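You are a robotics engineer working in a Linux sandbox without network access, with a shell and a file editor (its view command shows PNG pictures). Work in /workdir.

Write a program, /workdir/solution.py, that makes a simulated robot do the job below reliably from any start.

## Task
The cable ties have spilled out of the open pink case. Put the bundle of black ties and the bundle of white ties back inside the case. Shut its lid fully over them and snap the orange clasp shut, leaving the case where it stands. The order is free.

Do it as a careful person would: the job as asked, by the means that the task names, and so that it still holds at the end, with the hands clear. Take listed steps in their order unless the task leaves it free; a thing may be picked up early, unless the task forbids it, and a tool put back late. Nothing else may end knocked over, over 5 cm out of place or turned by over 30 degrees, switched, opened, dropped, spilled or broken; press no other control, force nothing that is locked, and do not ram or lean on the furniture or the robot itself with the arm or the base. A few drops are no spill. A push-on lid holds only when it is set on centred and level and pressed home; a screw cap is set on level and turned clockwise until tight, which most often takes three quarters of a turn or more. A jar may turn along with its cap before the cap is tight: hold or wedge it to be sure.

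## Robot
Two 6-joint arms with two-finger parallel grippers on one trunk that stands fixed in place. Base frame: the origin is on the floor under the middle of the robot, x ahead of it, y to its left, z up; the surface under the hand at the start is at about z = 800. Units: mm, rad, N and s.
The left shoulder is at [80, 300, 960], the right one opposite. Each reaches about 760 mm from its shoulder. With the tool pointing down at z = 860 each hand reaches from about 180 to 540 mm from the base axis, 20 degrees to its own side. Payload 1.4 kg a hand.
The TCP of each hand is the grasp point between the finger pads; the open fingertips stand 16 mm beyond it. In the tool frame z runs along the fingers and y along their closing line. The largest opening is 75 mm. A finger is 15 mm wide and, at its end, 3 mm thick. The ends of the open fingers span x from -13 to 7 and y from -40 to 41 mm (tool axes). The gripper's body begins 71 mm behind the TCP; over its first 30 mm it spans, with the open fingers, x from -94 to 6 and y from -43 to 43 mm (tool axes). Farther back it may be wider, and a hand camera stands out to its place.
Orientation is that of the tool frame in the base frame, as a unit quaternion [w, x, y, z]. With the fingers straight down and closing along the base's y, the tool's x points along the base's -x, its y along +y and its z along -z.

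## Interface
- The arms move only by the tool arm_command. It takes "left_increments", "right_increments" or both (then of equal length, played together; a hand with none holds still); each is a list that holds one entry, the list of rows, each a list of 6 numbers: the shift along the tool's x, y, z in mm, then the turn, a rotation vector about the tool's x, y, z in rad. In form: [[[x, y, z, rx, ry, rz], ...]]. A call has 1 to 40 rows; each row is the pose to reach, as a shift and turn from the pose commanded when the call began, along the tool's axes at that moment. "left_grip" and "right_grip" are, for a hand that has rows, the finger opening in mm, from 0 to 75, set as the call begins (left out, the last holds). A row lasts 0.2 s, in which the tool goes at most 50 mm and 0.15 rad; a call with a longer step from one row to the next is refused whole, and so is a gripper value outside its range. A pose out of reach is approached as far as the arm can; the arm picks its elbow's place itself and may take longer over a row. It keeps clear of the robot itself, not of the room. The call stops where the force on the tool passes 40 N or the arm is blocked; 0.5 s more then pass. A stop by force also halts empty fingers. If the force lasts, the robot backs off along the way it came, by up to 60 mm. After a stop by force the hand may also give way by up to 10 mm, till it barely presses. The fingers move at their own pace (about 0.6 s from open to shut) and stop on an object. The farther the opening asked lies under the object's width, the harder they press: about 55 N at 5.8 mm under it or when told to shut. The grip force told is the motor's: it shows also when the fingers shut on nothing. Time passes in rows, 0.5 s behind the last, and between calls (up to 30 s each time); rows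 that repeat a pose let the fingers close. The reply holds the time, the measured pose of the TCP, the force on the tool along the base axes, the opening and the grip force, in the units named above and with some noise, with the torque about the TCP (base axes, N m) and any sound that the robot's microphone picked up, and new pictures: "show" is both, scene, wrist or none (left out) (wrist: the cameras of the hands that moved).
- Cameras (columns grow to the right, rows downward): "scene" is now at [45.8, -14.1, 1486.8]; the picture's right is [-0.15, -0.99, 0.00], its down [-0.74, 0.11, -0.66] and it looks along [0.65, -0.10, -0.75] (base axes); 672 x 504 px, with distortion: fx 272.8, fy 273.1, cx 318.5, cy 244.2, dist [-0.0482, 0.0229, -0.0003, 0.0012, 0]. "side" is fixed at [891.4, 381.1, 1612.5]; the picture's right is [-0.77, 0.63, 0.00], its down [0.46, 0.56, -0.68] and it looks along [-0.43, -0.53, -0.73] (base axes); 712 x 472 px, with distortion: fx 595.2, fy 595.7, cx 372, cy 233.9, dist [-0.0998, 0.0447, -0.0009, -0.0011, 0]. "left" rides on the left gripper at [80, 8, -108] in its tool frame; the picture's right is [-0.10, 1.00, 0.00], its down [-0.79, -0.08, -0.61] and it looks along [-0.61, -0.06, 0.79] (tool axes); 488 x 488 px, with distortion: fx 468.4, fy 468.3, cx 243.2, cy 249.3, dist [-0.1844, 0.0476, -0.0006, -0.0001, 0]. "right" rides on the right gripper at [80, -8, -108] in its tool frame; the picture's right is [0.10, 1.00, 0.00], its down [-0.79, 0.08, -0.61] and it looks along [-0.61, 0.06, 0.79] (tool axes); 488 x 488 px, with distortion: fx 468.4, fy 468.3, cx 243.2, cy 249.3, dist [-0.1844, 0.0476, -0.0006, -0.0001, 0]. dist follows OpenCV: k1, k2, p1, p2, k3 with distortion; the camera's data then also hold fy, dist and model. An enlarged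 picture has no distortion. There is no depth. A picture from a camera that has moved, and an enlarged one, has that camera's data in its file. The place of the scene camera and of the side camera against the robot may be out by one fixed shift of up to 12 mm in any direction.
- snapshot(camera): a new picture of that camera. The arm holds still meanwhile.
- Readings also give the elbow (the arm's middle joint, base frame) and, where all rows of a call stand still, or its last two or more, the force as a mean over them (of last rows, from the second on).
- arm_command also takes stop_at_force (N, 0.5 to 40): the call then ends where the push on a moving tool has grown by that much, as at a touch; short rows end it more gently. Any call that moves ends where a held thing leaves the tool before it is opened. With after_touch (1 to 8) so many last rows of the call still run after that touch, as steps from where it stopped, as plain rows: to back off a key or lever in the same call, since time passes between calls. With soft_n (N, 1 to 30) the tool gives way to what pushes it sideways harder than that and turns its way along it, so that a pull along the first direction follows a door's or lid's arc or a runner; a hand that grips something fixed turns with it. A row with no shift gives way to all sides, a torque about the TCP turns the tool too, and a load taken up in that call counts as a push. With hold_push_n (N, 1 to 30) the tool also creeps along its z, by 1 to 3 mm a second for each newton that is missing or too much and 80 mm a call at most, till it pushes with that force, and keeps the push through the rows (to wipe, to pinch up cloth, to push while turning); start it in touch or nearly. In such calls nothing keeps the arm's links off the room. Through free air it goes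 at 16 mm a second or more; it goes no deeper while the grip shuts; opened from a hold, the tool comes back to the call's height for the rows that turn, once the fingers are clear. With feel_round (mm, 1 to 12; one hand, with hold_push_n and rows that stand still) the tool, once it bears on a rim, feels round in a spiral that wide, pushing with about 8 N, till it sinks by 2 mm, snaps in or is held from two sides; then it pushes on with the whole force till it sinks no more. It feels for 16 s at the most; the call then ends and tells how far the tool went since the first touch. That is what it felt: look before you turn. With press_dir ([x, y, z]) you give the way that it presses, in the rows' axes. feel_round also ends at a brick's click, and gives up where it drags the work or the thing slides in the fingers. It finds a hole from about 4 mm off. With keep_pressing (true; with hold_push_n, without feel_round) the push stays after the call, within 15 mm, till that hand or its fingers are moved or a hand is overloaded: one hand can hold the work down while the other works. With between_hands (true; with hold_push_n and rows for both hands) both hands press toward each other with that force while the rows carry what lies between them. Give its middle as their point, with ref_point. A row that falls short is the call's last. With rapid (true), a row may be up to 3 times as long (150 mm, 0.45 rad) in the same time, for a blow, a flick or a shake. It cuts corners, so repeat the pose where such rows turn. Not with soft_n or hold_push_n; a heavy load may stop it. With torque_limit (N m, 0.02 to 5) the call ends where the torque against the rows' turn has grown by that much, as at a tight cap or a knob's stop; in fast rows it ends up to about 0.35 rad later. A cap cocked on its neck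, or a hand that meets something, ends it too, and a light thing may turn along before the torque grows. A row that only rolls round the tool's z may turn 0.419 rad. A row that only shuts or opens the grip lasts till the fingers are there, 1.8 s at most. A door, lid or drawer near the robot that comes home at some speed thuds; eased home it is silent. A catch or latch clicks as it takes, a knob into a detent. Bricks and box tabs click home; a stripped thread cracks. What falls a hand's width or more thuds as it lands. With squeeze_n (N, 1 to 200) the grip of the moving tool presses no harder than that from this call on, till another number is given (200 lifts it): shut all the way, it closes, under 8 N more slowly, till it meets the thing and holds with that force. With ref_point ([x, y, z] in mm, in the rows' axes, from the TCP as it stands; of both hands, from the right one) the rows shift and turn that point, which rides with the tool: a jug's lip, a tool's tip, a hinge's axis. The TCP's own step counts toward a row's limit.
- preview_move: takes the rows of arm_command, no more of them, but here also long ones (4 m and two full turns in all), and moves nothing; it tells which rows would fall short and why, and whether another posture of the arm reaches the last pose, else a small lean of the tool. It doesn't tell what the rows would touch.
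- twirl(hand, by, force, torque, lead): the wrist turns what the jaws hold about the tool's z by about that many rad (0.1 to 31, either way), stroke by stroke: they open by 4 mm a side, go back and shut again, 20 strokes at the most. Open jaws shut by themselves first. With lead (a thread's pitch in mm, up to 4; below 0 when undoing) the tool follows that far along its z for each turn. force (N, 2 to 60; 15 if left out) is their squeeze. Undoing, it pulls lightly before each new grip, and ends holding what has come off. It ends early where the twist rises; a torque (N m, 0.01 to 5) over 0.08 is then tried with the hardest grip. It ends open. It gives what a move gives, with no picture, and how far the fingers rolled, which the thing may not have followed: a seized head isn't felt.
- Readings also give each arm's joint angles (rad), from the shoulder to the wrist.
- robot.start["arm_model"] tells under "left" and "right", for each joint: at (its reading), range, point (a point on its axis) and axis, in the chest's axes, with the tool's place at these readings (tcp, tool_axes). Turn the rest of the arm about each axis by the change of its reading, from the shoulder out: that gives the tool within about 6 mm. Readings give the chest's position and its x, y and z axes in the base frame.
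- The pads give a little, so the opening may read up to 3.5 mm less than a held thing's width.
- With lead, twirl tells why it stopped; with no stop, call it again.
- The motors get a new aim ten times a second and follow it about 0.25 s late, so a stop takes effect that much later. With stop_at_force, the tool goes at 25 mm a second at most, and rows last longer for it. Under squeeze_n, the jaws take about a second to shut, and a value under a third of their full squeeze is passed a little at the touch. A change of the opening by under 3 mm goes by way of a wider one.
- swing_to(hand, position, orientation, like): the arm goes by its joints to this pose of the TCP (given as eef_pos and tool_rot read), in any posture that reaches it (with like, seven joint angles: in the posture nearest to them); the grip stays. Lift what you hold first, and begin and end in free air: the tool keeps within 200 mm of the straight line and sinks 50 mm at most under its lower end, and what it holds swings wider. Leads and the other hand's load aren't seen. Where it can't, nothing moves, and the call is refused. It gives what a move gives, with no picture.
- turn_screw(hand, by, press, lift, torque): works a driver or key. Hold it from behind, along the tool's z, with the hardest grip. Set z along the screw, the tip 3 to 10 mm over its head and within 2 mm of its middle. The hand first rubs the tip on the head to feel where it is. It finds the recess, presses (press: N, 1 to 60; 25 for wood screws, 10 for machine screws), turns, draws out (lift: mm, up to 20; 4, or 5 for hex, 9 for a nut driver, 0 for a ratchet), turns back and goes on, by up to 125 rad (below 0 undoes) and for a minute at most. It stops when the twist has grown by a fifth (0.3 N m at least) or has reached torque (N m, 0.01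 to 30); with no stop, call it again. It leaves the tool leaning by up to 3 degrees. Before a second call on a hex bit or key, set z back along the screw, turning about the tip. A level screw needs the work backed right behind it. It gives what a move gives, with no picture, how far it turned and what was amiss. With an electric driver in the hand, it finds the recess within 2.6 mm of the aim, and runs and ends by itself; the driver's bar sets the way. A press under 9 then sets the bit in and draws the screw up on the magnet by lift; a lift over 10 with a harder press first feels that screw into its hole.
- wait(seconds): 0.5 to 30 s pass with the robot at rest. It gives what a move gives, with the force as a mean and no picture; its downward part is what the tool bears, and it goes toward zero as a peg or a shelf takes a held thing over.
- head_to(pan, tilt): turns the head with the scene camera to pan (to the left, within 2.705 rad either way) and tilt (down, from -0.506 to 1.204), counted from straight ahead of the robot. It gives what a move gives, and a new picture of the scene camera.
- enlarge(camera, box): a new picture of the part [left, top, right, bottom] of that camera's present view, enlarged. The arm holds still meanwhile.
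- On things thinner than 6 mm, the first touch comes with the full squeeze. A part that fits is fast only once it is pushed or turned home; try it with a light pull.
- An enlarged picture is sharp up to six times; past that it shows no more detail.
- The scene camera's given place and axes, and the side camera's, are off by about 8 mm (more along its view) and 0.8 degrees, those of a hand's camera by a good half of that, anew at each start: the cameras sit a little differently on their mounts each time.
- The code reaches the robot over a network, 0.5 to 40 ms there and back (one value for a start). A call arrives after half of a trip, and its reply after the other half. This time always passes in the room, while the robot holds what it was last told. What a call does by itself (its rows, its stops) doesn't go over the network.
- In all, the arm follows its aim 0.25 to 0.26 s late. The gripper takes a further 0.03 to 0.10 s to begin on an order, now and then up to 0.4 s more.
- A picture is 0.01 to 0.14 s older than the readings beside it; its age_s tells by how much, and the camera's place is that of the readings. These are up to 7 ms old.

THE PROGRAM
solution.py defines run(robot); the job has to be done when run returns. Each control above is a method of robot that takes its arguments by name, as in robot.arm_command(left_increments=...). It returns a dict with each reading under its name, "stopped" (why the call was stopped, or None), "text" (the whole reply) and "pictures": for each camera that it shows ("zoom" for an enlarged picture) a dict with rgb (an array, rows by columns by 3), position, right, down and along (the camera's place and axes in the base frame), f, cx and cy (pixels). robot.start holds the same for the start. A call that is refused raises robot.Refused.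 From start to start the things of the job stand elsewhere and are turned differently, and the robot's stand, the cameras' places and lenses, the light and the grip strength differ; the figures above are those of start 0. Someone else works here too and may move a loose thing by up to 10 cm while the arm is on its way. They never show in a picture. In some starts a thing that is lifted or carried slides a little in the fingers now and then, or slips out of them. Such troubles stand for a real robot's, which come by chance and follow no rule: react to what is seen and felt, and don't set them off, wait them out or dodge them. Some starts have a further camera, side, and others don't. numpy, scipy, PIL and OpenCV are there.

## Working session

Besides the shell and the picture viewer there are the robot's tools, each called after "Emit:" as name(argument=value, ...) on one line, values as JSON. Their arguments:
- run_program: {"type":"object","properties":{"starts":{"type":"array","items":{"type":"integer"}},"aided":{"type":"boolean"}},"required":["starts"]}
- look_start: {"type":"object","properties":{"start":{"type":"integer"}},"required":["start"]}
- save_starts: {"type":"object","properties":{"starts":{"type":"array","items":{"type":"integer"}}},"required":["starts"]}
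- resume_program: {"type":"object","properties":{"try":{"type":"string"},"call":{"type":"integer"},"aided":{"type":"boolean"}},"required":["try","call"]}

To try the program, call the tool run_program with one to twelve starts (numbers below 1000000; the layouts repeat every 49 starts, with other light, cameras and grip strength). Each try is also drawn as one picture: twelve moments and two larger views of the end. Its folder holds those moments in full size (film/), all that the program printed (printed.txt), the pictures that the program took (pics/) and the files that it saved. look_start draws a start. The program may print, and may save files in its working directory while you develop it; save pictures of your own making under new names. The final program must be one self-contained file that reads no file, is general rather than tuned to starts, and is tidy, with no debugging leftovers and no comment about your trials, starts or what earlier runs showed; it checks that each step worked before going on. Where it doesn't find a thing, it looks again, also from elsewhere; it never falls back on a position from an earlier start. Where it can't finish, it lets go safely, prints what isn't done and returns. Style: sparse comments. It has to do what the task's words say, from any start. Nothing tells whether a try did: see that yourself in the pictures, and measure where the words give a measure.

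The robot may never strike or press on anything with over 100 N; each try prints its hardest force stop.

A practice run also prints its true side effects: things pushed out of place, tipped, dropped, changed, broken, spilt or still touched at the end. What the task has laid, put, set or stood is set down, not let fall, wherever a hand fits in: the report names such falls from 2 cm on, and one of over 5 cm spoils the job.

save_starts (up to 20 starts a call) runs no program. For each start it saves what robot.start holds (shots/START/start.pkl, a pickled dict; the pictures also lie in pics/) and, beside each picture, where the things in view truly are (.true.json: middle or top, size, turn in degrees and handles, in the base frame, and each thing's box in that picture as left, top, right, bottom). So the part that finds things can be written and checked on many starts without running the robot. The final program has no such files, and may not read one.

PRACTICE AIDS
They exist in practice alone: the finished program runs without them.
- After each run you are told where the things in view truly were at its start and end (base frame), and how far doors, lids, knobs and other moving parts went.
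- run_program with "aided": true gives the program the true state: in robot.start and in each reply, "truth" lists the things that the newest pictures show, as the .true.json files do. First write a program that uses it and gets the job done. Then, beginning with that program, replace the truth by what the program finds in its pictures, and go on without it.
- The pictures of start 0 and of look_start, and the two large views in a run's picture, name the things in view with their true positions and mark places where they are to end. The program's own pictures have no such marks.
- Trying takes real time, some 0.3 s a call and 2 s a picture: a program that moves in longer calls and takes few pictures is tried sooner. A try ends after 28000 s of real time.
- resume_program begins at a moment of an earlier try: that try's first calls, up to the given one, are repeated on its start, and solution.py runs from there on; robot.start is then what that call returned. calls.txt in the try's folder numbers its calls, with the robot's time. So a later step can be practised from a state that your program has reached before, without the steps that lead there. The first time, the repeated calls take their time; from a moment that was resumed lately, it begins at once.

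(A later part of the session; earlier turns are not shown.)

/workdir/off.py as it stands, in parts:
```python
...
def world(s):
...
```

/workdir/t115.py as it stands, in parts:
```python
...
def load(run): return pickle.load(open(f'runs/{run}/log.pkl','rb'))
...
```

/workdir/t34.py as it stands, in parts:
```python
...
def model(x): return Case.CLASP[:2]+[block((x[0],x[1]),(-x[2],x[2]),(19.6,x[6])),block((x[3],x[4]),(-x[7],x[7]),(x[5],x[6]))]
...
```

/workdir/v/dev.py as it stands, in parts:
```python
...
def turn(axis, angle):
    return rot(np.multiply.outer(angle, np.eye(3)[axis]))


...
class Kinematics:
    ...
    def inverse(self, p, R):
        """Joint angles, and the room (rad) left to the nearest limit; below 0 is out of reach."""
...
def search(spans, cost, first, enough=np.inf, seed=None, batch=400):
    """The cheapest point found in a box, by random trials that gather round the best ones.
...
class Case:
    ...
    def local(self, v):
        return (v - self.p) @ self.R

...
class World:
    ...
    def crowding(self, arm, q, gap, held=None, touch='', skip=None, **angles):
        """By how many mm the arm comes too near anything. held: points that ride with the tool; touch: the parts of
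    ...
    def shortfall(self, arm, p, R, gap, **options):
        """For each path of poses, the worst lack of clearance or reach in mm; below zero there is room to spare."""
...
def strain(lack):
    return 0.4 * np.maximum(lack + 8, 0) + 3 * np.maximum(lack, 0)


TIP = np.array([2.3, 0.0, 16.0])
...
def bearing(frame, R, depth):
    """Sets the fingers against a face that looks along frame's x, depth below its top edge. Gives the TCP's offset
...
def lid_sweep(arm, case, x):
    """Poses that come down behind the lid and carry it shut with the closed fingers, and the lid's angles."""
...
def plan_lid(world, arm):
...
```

```bash
cd /workdir && cat > t119.py <<'E'
from off import *
def info(w,a,x):
    p,R,ang=lid_sweep(a,w.case,x)
    axes=w.case.R@turn(0,-ang); over=bearing(axes[...,[2,0,1]]*[1,-1,-1],R,x[1:2])[2]
    q,room=a.model.inverse(p,R)
    c0=w.crowding(a,q[:2],0).max(); c1=w.crowding(a,q[2::3],0,touch='lid',lid=ang[2::3,None]).max()
    tip=w.case.local(p+R@TIP); rad=np.hypot(tip[:,1]-58,tip[:,2]-36)
    return 'over %.2f %.2f bite %.0f %.0f reach %.0f crowd %.0f %.0f'%(over[2],over[5],114.8-rad[2],114.8-rad[5],-200*room.min(),c0,c1),114.8-rad[2:6].max()
if __name__=='__main__':
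  for s in eval(sys.argv[1]):
    try: w,arms=world(s)
    except Exception as e: continue
    w.bundles={}
    (x,c),a=min(((plan_lid(w,a),a) for a in arms),key=lambda o:o[0][1]); t,b=info(w,a,x)
    if b<17 or c>14: print(s,a.side[0],x,'%.0f'%c,t,flush=True)
E
(timeout 570 python3 t119.py "range(0,49,2)" > v/a.txt 2>&1 & timeout 570 python3 t119.py "range(1,49,2)" > v/b.txt 2>&1; wait); cat v/a.txt v/b.txt | sort -n; ls v/lid*.pkl; grep -h -E "plan_lid| lid " runs/0[45]*_start{39,88,137,1019}/log.txt 2>/dev/null | cut -c1-120
```

```text
0 r [-44.78  23.68   0.81   0.12   0.    -1.81] 6 over 1.27 0.40 bite -0 20 reach -19 crowd -26 -11
1 l [-44.91  24.07   0.6    0.38   0.01  -0.04] 4 over 0.58 0.00 bite 14 22 reach -18 crowd -26 -12
2 r [43.14 23.28  0.46  0.38 -0.47 -0.01] 6 over 1.04 0.40 bite 4 17 reach -6 crowd -5 -12
3 l [-46.97  24.21   0.16   0.24   0.01   0.09] 1 over 0.80 0.15 bite 11 25 reach -13 crowd -19 -12
4 r [44.71 23.69  0.33  0.53 -0.   -0.1 ] 3 over 0.76 0.07 bite 12 26 reach 3 crowd -23 -12
5 r [44.88 23.95  0.83  0.12 -0.16  0.22] 5 over 1.18 0.34 bite -1 19 reach -10 crowd -17 -12
6 r [44.33 24.01  0.1   0.12 -0.01  0.34] 1 over 0.99 0.35 bite 7 22 reach -35 crowd -20 -11
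7 r [67.05 22.49  0.1   0.24 -0.26  0.21] 5 over 0.94 0.26 bite 8 22 reach -7 crowd -8 -11
8 r [44.32 23.97  0.21  0.1  -0.04 -0.71] 2 over 0.98 0.35 bite 6 22 reach -10 crowd -20 -12
9 r [44.22 23.94  0.79  0.16 -0.23  1.77] 7 over 1.28 0.45 bite -2 18 reach -14 crowd -17 -8
10 r [46.45 24.85  0.39  0.72  0.02 -1.59] 6 over 0.96 0.31 bite 8 24 reach -10 crowd -17 -11
11 r [45.   23.65  0.11  0.03 -0.    0.01] 0 over 0.57 0.00 bite 16 24 reach -20 crowd -21 -11
12 r [44.91 23.93  0.14  0.24  0.    0.17] 1 over 0.95 0.27 bite 8 24 reach -8 crowd -17 -11
13 r [-46.35  24.34   0.18   0.37  -0.06   0.04] 2 over 0.78 0.10 bite 12 26 reach -31 crowd -19 -10
14 r [45.01 24.01  0.11  0.04  0.01 -0.07] 0 over 0.90 0.28 bite 9 23 reach -47 crowd -17 -12
15 r [44.5  23.86  0.84  0.1  -0.24  1.44] 6 over 1.37 0.50 bite -4 17 reach -16 crowd -27 -12
17 r [-45.14  23.68   0.38   0.82   0.     0.01] 4 over 0.72 0.00 bite 13 27 reach -8 crowd -22 -12
19 r [-43.75  24.15   0.28   0.77  -0.01   0.05] 4 over 0.81 0.03 bite 11 27 reach -14 crowd -19 -11
20 r [-46.15  25.12   0.45   0.94   0.01   0.13] 6 over 0.64 0.00 bite 17 29 reach -12 crowd -21 -12
21 r [45.79 24.06  0.1   0.06 -0.01 -0.01] 0 over 0.86 0.23 bite 10 24 reach -37 crowd -17 -12
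22 r [-44.85  16.86   0.5    0.39  -0.35   0.02] 7 over 0.93 0.28 bite 4 13 reach -8 crowd -7 -11
23 r [-45.65  24.16   0.71   0.33   0.02   0.51] 5 over 0.85 0.15 bite 10 24 reach -25 crowd -25 -10
24 l [-43.76  23.22   0.5    0.32   0.01   0.19] 3 over 0.60 0.00 bite 16 23 reach -12 crowd -26 -10
25 r [-45.35  22.41   0.58   0.26   0.     0.47] 4 over 0.76 0.10 bite 13 24 reach -10 crowd -26 -10
26 r [-45.58  23.69   0.58   0.09   0.02  -0.04] 3 over 0.86 0.11 bite 7 22 reach -33 crowd -28 -12
27 r [44.07 24.08  0.38  0.08  0.    0.01] 2 over 0.76 0.03 bite 10 23 reach -26 crowd -28 -12
28 r [45.07 23.66  0.52  0.08 -0.01  0.01] 2 over 0.90 0.13 bite 6 22 reach -17 crowd -28 -12
29 r [44.93 23.87  0.93  0.23 -0.   -0.06] 5 over 1.27 0.41 bite -3 17 reach -10 crowd -28 -12
30 r [-43.7   21.95   0.56   0.34  -0.2    0.23] 5 over 0.80 0.14 bite 8 19 reach -25 crowd -8 -12
31 r [-44.81  23.94   0.5    0.22  -0.01   0.24] 3 over 0.61 0.00 bite 17 24 reach -10 crowd -26 -10
32 r [-45.27  23.7    0.28   0.08  -0.     0.03] 1 over 0.61 0.00 bite 14 23 reach -29 crowd -27 -12
33 r [-45.84  23.45   0.89   0.39   0.02  -0.16] 6 over 1.03 0.26 bite 3 19 reach -14 crowd -28 -12
34 r [44.38 23.71  0.09  0.08  0.01 -0.04] 0 over 0.93 0.29 bite 8 23 reach -25 crowd -16 -12
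35 r [45.28 24.16  0.78  0.08  0.03  0.04] 4 over 1.13 0.27 bite 1 20 reach -20 crowd -28 -12
36 r [48.57 23.28  0.46  0.96 -0.27  0.28] 7 over 0.63 0.00 bite 16 24 reach -17 crowd -9 -11
37 r [44.88 23.81  0.39  0.82  0.01  0.48] 5 over 0.70 0.00 bite 14 27 reach -9 crowd -15 -11
38 l [44.16 24.2   0.18  0.39 -0.    0.03] 2 over 0.81 0.11 bite 11 26 reach -18 crowd -18 -12
39 r [44.08 14.29  0.8   0.87 -0.6  -0.05] 11 over 1.28 0.66 bite -3 5 reach -7 crowd -8 -9
40 r [-44.76  24.78   0.29   0.39  -0.04   0.2 ] 3 over 0.72 0.07 bite 14 27 reach -10 crowd -22 -11
41 r [-44.84  23.97   0.09   0.08  -0.03   0.03] 0 over 0.89 0.26 bite 9 23 reach -42 crowd -16 -12
42 r [45.24 14.74  1.2   0.33 -0.   -1.9 ] 10 over 1.97 1.09 bite -13 2 reach -8 crowd -21 -8
44 r [-45.31  23.95   0.78   0.27   0.02  -0.05] 4 over 0.95 0.19 bite 5 20 reach -14 crowd -28 -12
45 r [46.41 23.93  0.45  0.44 -0.01 -0.35] 4 over 0.75 0.11 bite 13 26 reach -5 crowd -13 -11
46 r [45.01 23.75  0.85  0.09 -0.02 -0.02] 4 over 1.22 0.34 bite -2 19 reach -18 crowd -28 -12
47 r [-45.71  23.88   0.15   0.1   -0.     0.52] 1 over 0.69 0.05 bite 14 25 reach -10 crowd -21 -11
48 r [45.4  24.17  0.12  0.3  -0.04 -0.03] 1 over 0.89 0.20 bite 9 24 reach -12 crowd -18 -12
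v/lid85.pkl
#98 plan_lid right [45.07 14.49  1.2   0.78 -0.77  0.72] 13.9
#107 lid 95.83911399161084 case d[0. 1. 0.] dyaw 0.0 tilt 0 lid 95.6 clasp 70.0
#107 plan_lid right [45.4  22.18  0.77  0.69 -0.18  0.13] 6.9
#116 lid 0.06296400701531352 case d[2. 1. 0.] dyaw 0.0 tilt 0 lid -0.0 clasp 70.0
#132 clasp 1.07 69.7185310235157 case d[2. 1. 0.] dyaw 0.0 tilt 0 lid -0.0 clasp 70.0
#142 clasp 0.53 3.681833509951503 case d[5. 0. 0.] dyaw 0.0 tilt 0 lid -0.0 clasp 2.9
#153 clasp 0.58 1.3181650985027529 case d[6. 0. 0.] dyaw 1.0 tilt 0 lid -0.0 clasp 0.0
#158 clasp in survey 0.018358810908444687 case d[6. 0. 0.] dyaw 1.0 tilt 0 lid -0.0 clasp 0.0
#66 plan_lid right [-44.98  10.18   0.91   0.93  -0.57   1.45] 13.9
#75 lid 103.43563692506491 case d[-1.  5.  0.] dyaw 1.0 tilt 0 lid 103.8 clasp 70.0
#75 plan_lid right [45.51 15.01  0.77  0.7  -0.36 -0.04] 10.5
#84 lid 0.28892331402897425 case d[0. 5. 0.] dyaw 1.0 tilt 0 lid -0.0 clasp 70.0
#101 clasp 1.25 70.47607810257318 case d[2. 6. 0.] dyaw 1.0 tilt 0 lid -0.0 clasp 70.0
#109 clasp 0.61 1.335423336098697 case d[5. 5. 0.] dyaw 2.0 tilt 0 lid -0.0 clasp 0.0
#114 clasp in survey 0.15719336104130718 case d[5. 5. 0.] dyaw 2.0 tilt 0 lid -0.0 clasp 0.0
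```

```bash
cd /workdir && cmp solution.py old/final3.py && wc -l solution.py && sed -n 195,260p plan.py
```

```text
1661 solution.py
        slip = np.maximum(0.75 - np.abs(np.sin(angles)), 0) @ [120, 15, 15, 15]
        return (strain(lack) + 0.8 * np.maximum(10 - rub, 0) + slip + remoteness(world, middles[:, -1])
                + np.abs(x[:, [0, 3, 4]]) @ [0.03, 4, 3])

    return search([(-55, 55), (-2.3, 2.3), (40, 190), (0, 1.05), (-0.6, 0.6), (-1.9, 1.9)], cost, 2000, 20, seed)


def bearing(frame, R, depth):
    """Sets the fingers against a face that looks along frame's x, depth below its top edge. Gives the TCP's offset
    from that edge, the way off the contact, and how far the fingers lean over the edge and so bear on it instead."""
    A = flipped(frame) @ R
    tips, roots = np.moveaxis(FINGER_EDGES @ flipped(A)[..., None, :, :], -2, 0)
    down = np.concatenate([tips - roots, A[..., None, :, 2]], -2)
    over = np.maximum(np.arctan2(down[..., 0], -down[..., 2]), 0)
    aside = 0.5 * down[..., 1] / np.maximum(np.hypot(down[..., 0], down[..., 2]), np.abs(down[..., 1]))
    offsets = np.asarray(depth)[..., None, None] * np.stack([np.sin(over), aside, -np.cos(over)], -1)[..., :4, :] - tips
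    off = turn(1, -over[..., 4])[..., 0]
    first = np.exp(dot(offsets, off[..., None, :]))
    first /= first.sum(-1, keepdims=True)
    return apply(frame, (first[..., None] * offsets).sum(-2)), apply(frame, off), dot(first, over[..., :4])


def lid_sweep(arm, case, x):
    """Poses that come down behind the lid and carry it shut with the closed fingers, and the lid's angles."""
    ahead, depth, tilt, tilt_end, swing, roll = x.T[..., None]
    share = np.r_[1, 1, np.linspace(1, 0, 10)]
    angles = case.lid * share
    R = aimed(arm, case.p, tilt_end + (tilt - tilt_end) * share, swing, roll)
    axes = case.R @ turn(0, -angles)
    offset, off, _ = bearing(axes[..., [2, 0, 1]] * [1, -1, -1], R, depth)
    p = case.world(Case.HINGE) + axes @ [0, -114.5, 8.6] + ahead[..., None] * case.R[:, 0] + offset
    p[..., :2, :] += 28 * off[..., :2, :]
    p[..., 0, :] += 45 * backward(R[..., 0, :, :])
    return p, R, angles


def plan_lid(world, arm):
    def cost(x):
        p, R, angles = lid_sweep(arm, world.case, x)
        lack = np.maximum(world.shortfall(arm, p[:, :2], R[:, :2], 0),
                          world.shortfall(arm, p[:, 2::3], R[:, 2::3], 0, touch='lid', lid=angles[2::3, None]))
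        return (strain(lack) + np.abs(x - [0, 24, 0.1, 0.1, 0, 0]) @ [0, 0.2, 5, 4, 4, 1]
                + 0.15 * np.abs(np.abs(x[:, 0]) - 45))

    return search([(-80, 80), (10, 35), (-0.4, 1.2), (-0.4, 1.1), (-0.8, 0.8), (-1.9, 1.9)], cost, 2000, 12)


def hook(arm, case, x):
    """Poses that get the closed fingers behind the clasp, round its end or one side, and carry it shut.
    Also gives its angles on the way and the fingers' lean."""
    depth, tilt, swing, roll, side, spare = x.T[..., None]
    side = np.round(side)
    angles = case.clasp * np.r_[1, 1, np.linspace(1, 0, 7), 0]
    frames = case.R @ turn(1, angles) @ turn(0, side * np.pi / 2)
    R = aimed(arm, case.world(Case.PIVOT), tilt, swing, roll)
    offset, off, over = bearing(frames, R, depth)
    edge = CLASP_END - np.stack([0 * side, 12.7 * side, 8 * side ** 2], -1)
    # Fingers that lean far over the clasp meet its lip before its outer edge.
    p = case.on_clasp(edge, angles) + offset + 9.3 * np.maximum(-dot(off, frames[..., 0]), 0)[..., None] * off
    p += np.outer([0, 0, *np.linspace(-3, -7, 7), 0], case.R[:, 0])
    p[..., :2, :] += (spare + depth * np.maximum(-R[..., 2] @ case.R[:, 0], 0))[..., None] * case.R[:, 0]
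    p += (side * [-9, -9, *[4] * 7, 0])[..., None] * case.R[:, 1]
    p[..., 0, :] += 40 * backward(R[..., 0, :, :])
    p[..., -1, :] += 8 * off[..., -1, :]
    return p, R, angles, over[..., 0]
```

```bash
cd /workdir && grep -n "^def \|^class " task.py plan.py world.py && cat t119.py && cat t118.py
```

```text
task.py:13:class Stuck(Exception):
task.py:17:def bundle_solid(b):
task.py:21:class Job:
task.py:466:def main(robot):
plan.py:14:def apply(R, v):
plan.py:18:def flipped(R):
plan.py:22:def along(p, way, distances):
plan.py:26:def backward(R):
plan.py:30:def aimed(arm, p, tilt, swing, roll):
plan.py:36:def apart(R, other):
plan.py:40:def plan_look(world, arm, points, hint=None, distance=240, margin=0):
plan.py:70:def plan_way(world, arm, goal, gap):
plan.py:102:def grasp(bundle, x):
plan.py:112:def grasp_cost(world, arm, colour, x, bundle=None):
plan.py:120:def lay(case, middle, axes, x):
plan.py:128:def lay_cost(world, arm, colour, middle, axes, x):
plan.py:135:def plan_carry(world, arm, colour, seed=None):
plan.py:143:def remoteness(world, middles):
plan.py:148:def moved_to(x):
plan.py:152:def plan_move(world, arm, colour, seed=None):
plan.py:166:def drag(arm, bundle, x):
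plan.py:190:def plan_drag(world, arm, colour, seed=None):
plan.py:202:def bearing(frame, R, depth):
plan.py:217:def lid_sweep(arm, case, x):
plan.py:231:def plan_lid(world, arm):
plan.py:242:def hook(arm, case, x):
plan.py:262:def plan_hook(world, arm, slipped=()):
plan.py:280:def hold(arm, case, x):
plan.py:288:def plan_hold(world, arm):
plan.py:297:def shove(arm, case, shift, x):
plan.py:309:def plan_shove(world, arm, shift):
plan.py:322:def plan_clasp(world, arms, tried=()):
plan.py:340:def plan_shift(world, arms, tried):
world.py:22:def hand_balls(side, gap):
world.py:27:def arm_balls(arm, q, gap, held=None):
world.py:40:def bulk(arm, balls, radii):
world.py:46:def swept(arm, qs, gap):
world.py:51:def box_distance(v, low, high):
world.py:56:def disc(radius):
world.py:60:class Room:
world.py:104:def case_distances(case, v, lid=None, clasp=None):
world.py:121:class World:
world.py:186:def strain(lack):
from off import *
def info(w,a,x):
    p,R,ang=lid_sweep(a,w.case,x)
    axes=w.case.R@turn(0,-ang); over=bearing(axes[...,[2,0,1]]*[1,-1,-1],R,x[1:2])[2]
    q,room=a.model.inverse(p,R)
    c0=w.crowding(a,q[:2],0).max(); c1=w.crowding(a,q[2::3],0,touch='lid',lid=ang[2::3,None]).max()
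    tip=w.case.local(p+R@TIP); rad=np.hypot(tip[:,1]-58,tip[:,2]-36)
    return 'over %.2f %.2f bite %.0f %.0f reach %.0f crowd %.0f %.0f'%(over[2],over[5],114.8-rad[2],114.8-rad[5],-200*room.min(),c0,c1),114.8-rad[2:6].max()
if __name__=='__main__':
  for s in eval(sys.argv[1]):
    try: w,arms=world(s)
    except Exception as e: continue
    w.bundles={}
    (x,c),a=min(((plan_lid(w,a),a) for a in arms),key=lambda o:o[0][1]); t,b=info(w,a,x)
    if b<17 or c>14: print(s,a.side[0],x,'%.0f'%c,t,flush=True)
import sys,pickle,numpy as np,emu
s=pickle.load(open(f'shots/{sys.argv[2]}/start.pkl','rb'))
def patch(t):
    a="            p, R, _ = lid_sweep(arm, world.case, x)\n            if self.travel"
    assert a in t
    return t.replace(a,"            p, R, _ = lid_sweep(arm, world.case, x); log('SWEEP', 'tip', world.case.local(p[[1,2,4]]+R[[1,2,4]]@TIP).round().tolist(), 'z', world.case.R.T@R[1][:,2], 'case', world.case.p, np.degrees(world.case.yaw), 'err', np.degrees(arm.errors[:6]), arm.errors[6:11]); import pickle; pickle.dump((world.room.field, world.case.p, world.case.yaw, world.case.lid, arm.errors), open('v/lid%d.pkl' % SPY[0].n, 'wb'))\n            if self.travel")
emu.emulate(sys.argv[1],s,int(sys.argv[3]),patch)
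```

```bash
cd /workdir && grep -n "    def " task.py && awk '/def shut_lid/,/def hold_case|def shut_clasp/' task.py | head -90
```

```text
22:    def __init__(self, robot):
30:    def travel(self, arm, p, R, grip=None):
38:    def approach(self, arm, above, p, R, grip=None, check=None):
47:    def park(self, arm):
53:    def cheapest(self, plan, *args):
64:    def choose(self, plan, *args):
70:    def survey(self):
90:        def allowed(spots):
103:    def find_case(self, view, camera):
113:    def picture(self, arm):
127:    def look_at_case(self, arm, points, hint=None, distance=270, slack=8):
142:    def case_in_place(self, arm, tolerance):
149:    def calibrate(self, arm):
158:    def look_for(self, arm, colour, points, hint=None, distance=250):
173:    def confirm(self, arm, colour, hint):
185:    def look_inside(self):
203:    def seek(self, colour):
222:    def bundle_in_place(self, arm, colour, old):
230:    def pick(self, arm, colour, x):
249:    def release(self, arm):
255:    def put_back(self, arm):
260:    def move(self, arm, colour, x):
267:    def draw(self, arm, colour, x):
274:    def bring_nearer(self, colour, now):
293:    def carry(self, arm, colour, x):
311:    def stow(self, colour):
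330:    def stow_all(self):
339:    def shut_lid(self):
356:    def press_on_lid(self, arm, y):
361:    def slide(self, goal):
377:    def clasp_shut(self, arm, hint, limit):
389:    def draw_clasp(self, worker, holder):
415:    def work_clasp(self, tried):
439:    def shut_clasp(self):
459:    def let_go(self):
    def shut_lid(self):
        world = self.world
        for _ in range(4):
            arm, x, _ = self.choose(plan_lid)
            p, R, _ = lid_sweep(arm, world.case, x)
            if self.travel(arm, p[0], R[0], grip=0):
                q = arm.model.inverse(p, R)[0]
                if arm.follow(q[1:2], pace=15) and arm.follow(q[2:-1], pace=7) and arm.follow(q[-1:], pace=3):
                    arm.line(p[-1] - 4 * UP, pace=2)
                    world.case.lid = 0.0
                arm.lift()
            self.survey()
            log('lid', np.degrees(world.case.lid), SPY[0].state())
            if world.case.lid < LID_SHUT:
                return
        raise Stuck('the lid is not shut')

    def press_on_lid(self, arm, y):
        p, R = hold(arm, self.world.case, y)
        return (self.approach(arm, p[0], p[1] + 3 * UP, R, 0)
                and any(arm.press(depth) and np.linalg.norm(arm.miss()) > 15 for depth in (23, 8)))

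    def slide(self, goal):
        world = self.world
        for _ in range(3):
            shift = goal - world.case.p
            log('slide', shift.round(1), SPY[0].state())
            if abs(shift @ world.case.R[:, 0]) < 9:
                break
            arm, x, cost = self.choose(plan_shove, shift)
            if cost > 45:
                break
            p, R, gained, _ = shove(arm, world.case, shift, x)
            if self.approach(arm, p[0], p[1], R, 0) and arm.follow(arm.model.inverse(p[2:], R)[0], pace=5):
                world.case = world.case.changed([*gained[:2], 0, 0, 0])
            arm.lift(40 * backward(R))
            self.survey()

    def clasp_shut(self, arm, hint, limit):
        """Looks at the clasp from near by, and from other sides if it is hidden."""
        case = self.world.case
        end = case.local(case.on_clasp(CLASP_END))
        points = np.r_[block((50,), (-35, 35), (50,)), block((104,), (-14, 14), (52,)), [end]]
        for roll, distance in ((0, 220), (0.8, 280), (-0.8, 280)):
            fit = self.look_at_case(arm, points, turn(2, roll) @ hint, distance)
            log('clasp', fit and np.degrees(fit.cov[10, 10] ** 0.5).round(2), np.degrees(self.world.case.clasp), SPY[0].state())
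            if fit and fit.cov[10, 10] < 0.1 ** 2:
                return fit.case.clasp < limit
        return False

    def draw_clasp(self, worker, holder):
        """Strokes the clasp up, pressing harder after a stroke that slipped off. True once it is seen shut."""
        world = self.world
        R = hook(worker, world.case, plan_hook(world, worker)[0])[1]
        place, before, side, slipped = world.case.p, np.inf, 0, []
        for _ in range(7):
            # A clasp that is only just shut gets one more stroke to seat it.
            if self.clasp_shut(worker, R[0], CLASP_SHUT * (1 if before < CLASP_SHUT else 0.7)):
                return True
            if world.case.clasp > max(0.5 * before, CLASP_SHUT):
                slipped.append(side)
            sliding = np.linalg.norm(world.case.p - place) > 20 and world.case.clasp > 0.3
            if len(slipped) > 3 or sliding or holder and np.linalg.norm(holder.miss()) < 5:
                break
            x, cost = plan_hook(world, worker, slipped)
            before, side = world.case.clasp, x[4]
            p, R, _, over = hook(worker, world.case, x)
            p[2:-1] -= min(7 * len(slipped), 11, 40 * before) * world.case.R[:, 0]
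            log('hook', x, round(cost), over)
            if self.approach(worker, p[0], p[1], R[0], 0):
                worker.trim = np.zeros(6)
                if worker.follow(worker.model.inverse(p[2:], R)[0], pace=3):
                    world.case.clasp = 0.0
            worker.lift(40 * backward(R[0]))
        return False

    def work_clasp(self, tried):
        """One hand holds the case down while the other draws the clasp up."""
        world = self.world
        while True:
            cost, worker, holder, y = plan_clasp(world, self.arms, tried)
            log('share', round(cost), worker.side, y)
            new = [arm for arm in (worker, holder) if arm and arm.looks < 2]
            if not new:
                break
            for arm in new:
                self.calibrate(arm)
        tried.append(worker)
        if holder:
            if not self.press_on_lid(holder, y):
```

```bash
cd /workdir && ls runs/059* | head -40; ls runs | tail -15; cat runs/059_start235/printed.txt; cat runs/059_start235/calls.txt | tail -70 | cut -c1-150
```

```text
runs/059_start232:
calls.txt
film
film.png
pics
printed.txt
solution.py

runs/059_start233:
calls.txt
film
film.png
pics
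printed.txt
solution.py

runs/059_start234:
calls.txt
film
film.png
pics
printed.txt
solution.py

runs/059_start235:
calls.txt
film
film.png
pics
printed.txt
solution.py

runs/059_start236:
calls.txt
film
film.png
pics
printed.txt
solution.py

058_start229
058_start230
058_start231
059_start232
059_start233
059_start234
059_start235
059_start236
059_start237
059_start238
059_start239
059_start240
059_start241
059_start242
059_start243
Stopped: the lid is not shut. Not done: shutting the lid, shutting the clasp.
35 62.6 s arm_command
36 64.2 s wait
37 64.2 s snapshot
38 70.9 s arm_command
39 72.4 s wait
40 72.4 s snapshot
41 75.7 s arm_command
42 77.2 s wait
43 77.2 s snapshot
44 79.0 s arm_command
45 80.1 s arm_command
46 80.8 s arm_command
47 82.1 s arm_command
48 83.2 s arm_command
49 84.5 s arm_command
50 89.3 s arm_command
51 90.8 s wait
52 90.8 s snapshot
53 95.6 s arm_command
54 97.1 s wait
55 97.1 s snapshot
56 98.5 s arm_command
57 99.2 s arm_command
58 100.0 s arm_command
59 100.7 s arm_command
60 101.9 s arm_command
61 103.4 s arm_command
62 104.9 s arm_command
63 109.1 s arm_command
64 110.6 s wait
65 110.6 s snapshot
66 115.4 s arm_command
67 116.4 s head_to
68 116.5 s enlarge
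69 124.5 s arm_command
70 125.6 s arm_command
71 133.3 s arm_command
72 135.5 s arm_command
73 136.4 s arm_command
74 137.7 s arm_command
75 143.4 s arm_command
76 144.4 s head_to
77 144.5 s enlarge
78 154.7 s arm_command
79 156.0 s arm_command
80 163.9 s arm_command
81 166.0 s arm_command
82 166.9 s arm_command
83 167.9 s arm_command
84 174.2 s arm_command
85 175.2 s head_to
86 175.2 s enlarge
87 185.4 s arm_command
88 186.7 s arm_command
89 194.6 s arm_command
90 196.8 s arm_command
91 197.8 s arm_command
92 198.7 s arm_command
93 205.1 s arm_command
94 206.1 s head_to
95 206.1 s enlarge
96 216.0 s arm_command
97 217.1 s arm_command
98 225.1 s arm_command
99 227.4 s arm_command
100 228.3 s arm_command
101 229.2 s arm_command
102 235.5 s arm_command
103 236.6 s head_to
104 236.6 s enlarge
```

View /workdir/runs/059_start235/film.png

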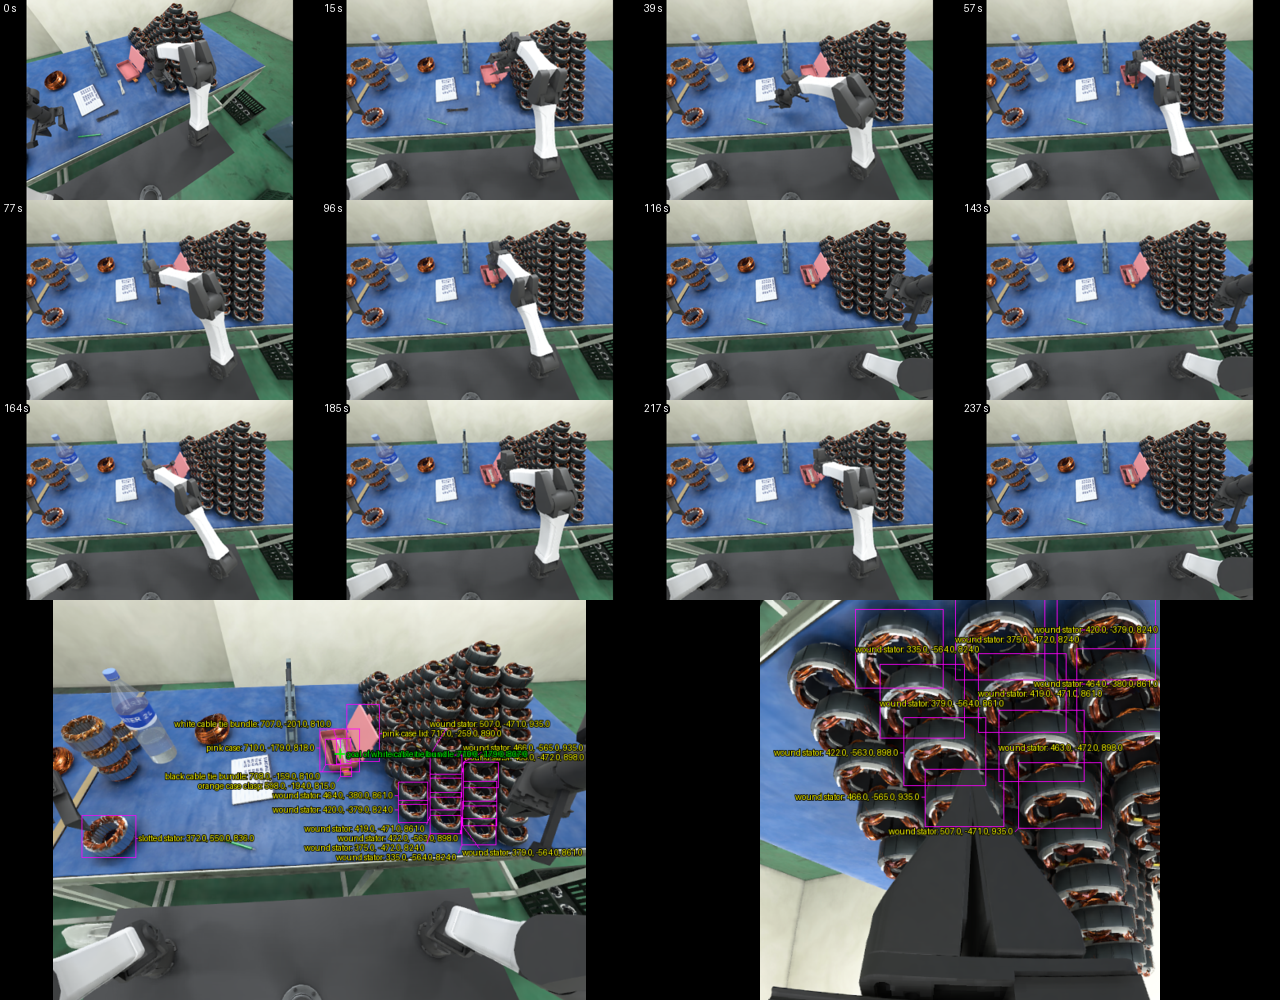

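```bash
cd /workdir && sed -n 104,200p world.py && sed -n 28,70p task.py
```

```text
def case_distances(case, v, lid=None, clasp=None):
    """Distances from the case's body, its lid and its clasp; the angles may be arrays."""
    v = case.local(v)
    body = np.maximum(box_distance(v, (-95, -55, 0), (95, 55, 36)), -box_distance(v, (-92, -52, -99), (92, 52, 999)))

    def undo(centre, i, angle):
        d, c, s = v - centre, np.cos(angle), np.sin(angle)
        turned = d.copy()
        turned[..., i], turned[..., 2] = c * d[..., i] - s * d[..., 2], s * d[..., i] + c * d[..., 2]
        return turned + centre

    on_lid = undo(Case.HINGE, 1, case.lid if lid is None else lid)
    on_clasp = undo(Case.PIVOT, 0, case.clasp if clasp is None else clasp)
    return (body, np.min([box_distance(on_lid, b.min(0), b.max(0)) for b in Case.LID], 0),
            np.min([box_distance(on_clasp, b.min(0), b.max(0)) for b in Case.CLASP[2:]], 0))


class World:
    """bundles: the loose ones; packed: those in the case, in its frame; other: the arm that stands in the way."""

    def __init__(self, room, case):
        self.room, self.case, self.bundles, self.packed, self.other = room, case, {}, {}, None

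    def knows(self, colour):
        return colour in self.bundles or colour in self.packed

    def note(self, colour, bundle):
        self.bundles.pop(colour, None)
        self.packed.pop(colour, None)
        if self.case.covers(bundle.p) and bundle.p[2] < TABLE + 12:
            self.packed[colour] = Bundle(self.case.local(bundle.p), bundle.yaw - self.case.yaw)
        else:
            self.bundles[colour] = bundle

    def beside(self, arm, p, R):
        """This world with that arm standing in it at all those poses."""
        world = copy.copy(self)
        world.other = swept(arm, arm.model.inverse(p, R)[0], 0)
        return world

    def clearance(self, v):
        return np.min([self.room.distance(v), *case_distances(self.case, v)], 0)

    def from_other(self, v):
        middles, sizes = self.other
        return (cdist(v.reshape(-1, 3), middles) - sizes).min(1).reshape(v.shape[:-1])

    def crowding(self, arm, q, gap, held=None, touch='', skip=None, **angles):
        """By how many mm the arm comes too near anything. held: points that ride with the tool; touch: the parts of
        the case that the fingers may meet; skip: the bundle that does not count."""
        held = arm.held if held is None else held
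        balls, radii = arm_balls(arm, q, gap, held)
        finger = np.arange(len(radii)) < FINGERS
        carried = np.arange(len(radii)) >= len(radii) - (0 if held is None else held.shape[-2])
        near = np.minimum(self.room.distance(balls), balls[..., 2] - TABLE + 12 * (finger | carried))
        close = balls[..., 0] < 260
        near[close] = np.min([near[close], *[box_distance(np.abs(balls[close]), *box) for box in TRUNK]], 0)
        body, lid, clasp = case_distances(self.case, balls, **angles)
        # A touch on the open lid's top tips the case over.
        for name, d in (('body', body), ('lid', lid - 7 * ~(finger | carried)), ('clasp', clasp)):
            near = np.minimum(near, d + 12 * finger * (name in touch))
        packed = {colour: Bundle(self.case.world(b.p), b.yaw + self.case.yaw) for colour, b in self.packed.items()}
        for colour, b in {**self.bundles, **packed}.items():
            if colour != skip:
                near = np.minimum(near, box_distance((balls - b.p) @ b.R, (-70, -13, -6), (70, 13, 6)) + 4 - 6 * carried)
        if self.other is None:
            return (radii - near).max(-1)
        middles, sizes = bulk(arm, balls, radii)
        return np.maximum((radii - near).max(-1), (sizes + 26 - self.from_other(middles)).max(-1))

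    def shortfall(self, arm, p, R, gap, **options):
        """For each path of poses, the worst lack of clearance or reach in mm; below zero there is room to spare."""
        q, room = arm.model.inverse(p, R)
        lack = -200 * room.min(-1)
        near = lack < 60
        options = {k: v[near] if isinstance(v, np.ndarray) and len(v) == len(near) else v for k, v in options.items()}
        lack[~near] += 60
        crowded = self.crowding(arm, q[near], gap, **options).max(-1)
        lack[near] = np.maximum(lack[near], 0) + np.maximum(crowded, np.minimum(lack[near], 0))
        return lack


def strain(lack):
    return 0.4 * np.maximum(lack + 8, 0) + 3 * np.maximum(lack, 0)
        self.refuted, self.picked, self.doubted = [np.zeros(3)], [], set()

    def travel(self, arm, p, R, grip=None):
        for other in self.arms:
            if other is not arm and self.world.other is None:
                self.park(other)
        q, room = arm.model.inverse(p, R)
        arm.trim = np.zeros(6)
        return room > -0.1 and arm.follow(plan_way(self.world, arm, q, max(arm.gap, grip or 0)), grip=grip)

    def approach(self, arm, above, p, R, grip=None, check=None):
        """Comes to p by way of a pose in free air, and stops once on the way to take out the arm's miss."""
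        if not self.travel(arm, above, R, grip) or check and not check():
            return False
        for spot, pace, tries in ((p + 12 * unit(above - p), 12, 3), (p, 4, 1)):
            if not arm.line(spot, R, pace=pace) or not arm.settle(tries):
                return False
        return True

    def park(self, arm):
        """While the room is not known yet, the hand rises before it swings aside."""
        if np.abs(arm.aim - PARKED).max() > 0.01:
            raised = np.r_[arm.aim[0], PARKED[1:]]
            arm.follow(plan_way(self.world, arm, PARKED, arm.gap) if self.world.room else [raised, PARKED])

    def cheapest(self, plan, *args):
        """The arm whose plan costs least; one that has not been used yet has to be clearly better."""
        best = None
        for arm in sorted(self.arms, key=lambda a: -a.looks):
            if best is None or best[2] > 9:
                x, cost = plan(self.world, arm, *args)
                if best is None or cost + 4 < best[2]:
                    best = arm, x, cost
        log(plan.__name__, best[0].side, best[1] if plan is not plan_look else '', round(best[2], 1))
        return best

    def choose(self, plan, *args):
        """Like cheapest, but planned with an arm that has been calibrated."""
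        while (best := self.cheapest(plan, *args))[0].looks < 2:
            self.calibrate(best[0])
        return best

    def survey(self):
```

```bash
cd /workdir && cat off.py && cat > t120.py <<'EOF'
from off import *
import pickle
from t119 import info
w,arms=world(235)
w.bundles={}
f,p,yaw,lid,err=pickle.load(open('v/lid85.pkl','rb'))
w.room.field=f; w.case.p=p; w.case.yaw=yaw; w.case.lid=lid
a=arms[1] if arms[1].side=='right' else arms[0]
a.errors=err
print(p,np.degrees(yaw),np.degrees(lid))
def plan(world,arm,lo,rng):
    def cost(x):
        p, R, angles = lid_sweep(arm, world.case, x)
        lack = np.maximum(world.shortfall(arm, p[:, :2], R[:, :2], 0),
                          world.shortfall(arm, p[:, 2::3], R[:, 2::3], 0, touch='lid', lid=angles[2::3, None]))
        return (strain(lack) + np.abs(x - [0, 24, 0.1, 0.1, 0, 0]) @ [0, 0.2, 5, 4, 4, 1]
                + 0.15 * np.abs(np.abs(x[:, 0]) - 45))
    return search([rng, (lo, 35), (-0.4, 1.2), (-0.4, 1.1), (-0.8, 0.8), (-1.9, 1.9)], cost, 2000, 12)
for lo in (10,16,22,28):
    for rng in ((-80,-15),(-15,15),(15,80),(80,95)):
        x,c=plan(w,a,lo,rng); print(lo,rng,x,'%.0f'%c,info(w,a,x)[0],flush=True)
EOF
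python3 t120.py
```

```text
import t15,t17,pickle,os,time,sys
from plan import *
from t17 import LT,truth,Fake
from arm import Arm
np.set_printoptions(suppress=True,precision=2,linewidth=200)
def first(s): 
    c=[t['centre'] for f in __import__('glob').glob(f'shots/{s}/pics/*.true.json') for t in __import__('json').load(open(f))['things'] if t['name']=='wound stator']
    c=np.array(c); y=c[:,1].max(); row=c[c[:,1]>y-20]; k=row[:,2].argmin()
    pen=LT[s].get('green pen')
    y=min((-329,-379,-429),key=lambda v:abs(v-y))
    x=(row[:,0]-(row[:,2]-824)*44/37).min()
    return x,(-329 if s in(15,31) else y)
def world(s):
    st=pickle.load(open(f'shots/{s}/start.pkl','rb')); arms=[Arm(Fake(st),h) for h in('right','left')]
    case,B=truth(s); f=f'v/room{s}.pkl'
    if not os.path.exists(f):
        ref=Room(t17.setup(13)[1]); room=Room(t15.setup(s,LT[s])[1]); x,y=first(s)
        H=ref.height.copy(); H[:,65:]=0
        H=np.roll(H,(round((x-420)/7),round((y+329)/7)),(0,1)); H[:,100:]=0
        k=65+round((y+329)/7); H[:,k:]=room.height[:,k:]; room.height=H
        room.build(7*cv2.distanceTransform((H>12).astype(np.uint8),cv2.DIST_L2,5)); room.field=room.field.astype(np.float32)
        pickle.dump(room,open(f,'wb'))
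    w=World(pickle.load(open(f,'rb')),case); w.bundles=B
    return w,arms
ALL=[s for s in LT if s<49 or s==67]
if __name__=='__main__':
    for s in eval(sys.argv[1]):
        w,arms=world(s); out='%2d'%s
        for colour in w.bundles:
            t=time.time()
            res=[(*plan_stow(w,a,colour),a) for a in arms]; x,c,a=min(res,key=lambda r:r[1])
            l,e,m,ax=picking(w,a,colour,x[None,:5]); l2,e2=laying(w,a,colour,m,ax,x[None,5:])
            out+=' | %s %s cost %4.0f/%4.0f lack %3.0f %3.0f s %3.0f t %5.2f l %5.2f k %5.2f h %2.0f r %5.2f'%(colour[0],a.side[0],res[0][1],res[1][1],l[0],l2[0],*x[:4],x[7],x[10])
        print(out,'%.1fs'%(time.time()-t),flush=True)
[ 707.72 -170.3   800.  ] 187.60235711204288 109.87469930238518
10 (-80, -15) [-43.83  11.45   0.9    0.94  -0.61   1.63] 14 over 1.31 0.69 bite -4 5 reach -7 crowd -8 -8
10 (-15, 15) [-15.    12.05   0.95   0.99  -0.47   0.45] 17 over 1.14 0.51 bite -2 6 reach -8 crowd -8 -8
10 (15, 80) [44.89 23.05  0.93  0.79 -0.69 -1.9 ] 14 over 2.09 1.43 bite -20 -6 reach -4 crowd -2 -2
10 (80, 95) [80.   24.    0.77  0.72 -0.8  -1.9 ] 18 over 2.10 1.45 bite -21 -7 reach -4 crowd -4 -4
16 (-80, -15) [-42.03  16.     0.92   1.01  -0.71   1.56] 15 over 1.43 0.82 bite -6 5 reach -6 crowd -9 -6
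16 (-15, 15) [-15.    18.25   0.9    0.94  -0.67   1.11] 17 over 1.24 0.61 bite -3 9 reach -1 crowd -6 -6
16 (15, 80) [44.96 23.98  0.77  0.88 -0.76 -1.9 ] 14 over 2.07 1.45 bite -20 -6 reach -1 crowd -2 -2
16 (80, 95) [80.   23.99  0.77  0.72 -0.8  -1.9 ] 18 over 2.10 1.46 bite -21 -7 reach -4 crowd -4 -4
22 (-80, -15) [-43.81  22.     1.08   1.1   -0.5    0.59] 14 over 1.23 0.59 bite -2 13 reach -1 crowd -3 -4
22 (-15, 15) [13.64 23.99  0.92  0.9  -0.8   1.02] 18 over 1.39 0.74 bite -6 10 reach -5 crowd -5 -5
22 (15, 80) [45.04 24.    0.71  0.94 -0.8  -1.9 ] 14 over 2.08 1.47 bite -20 -7 reach 3 crowd -2 -2
22 (80, 95) [80.   24.02  0.77  0.72 -0.8  -1.9 ] 18 over 2.10 1.45 bite -21 -7 reach -4 crowd -4 -4
28 (-80, -15) [-26.28  28.     0.95   1.07  -0.52  -1.9 ] 19 over 2.01 1.39 bite -22 -5 reach -0 crowd -0 -0
28 (-15, 15) [12.68 28.    0.83  0.91 -0.63 -1.9 ] 19 over 2.01 1.38 bite -22 -5 reach -1 crowd -3 -4
28 (15, 80) [71.43 28.    0.66  0.76 -0.78 -1.75] 18 over 2.01 1.38 bite -22 -5 reach 3 crowd -1 -1
28 (80, 95) [80.   28.    0.61  0.71 -0.8  -1.9 ] 19 over 2.04 1.41 bite -22 -6 reach 3 crowd -1 -1
```

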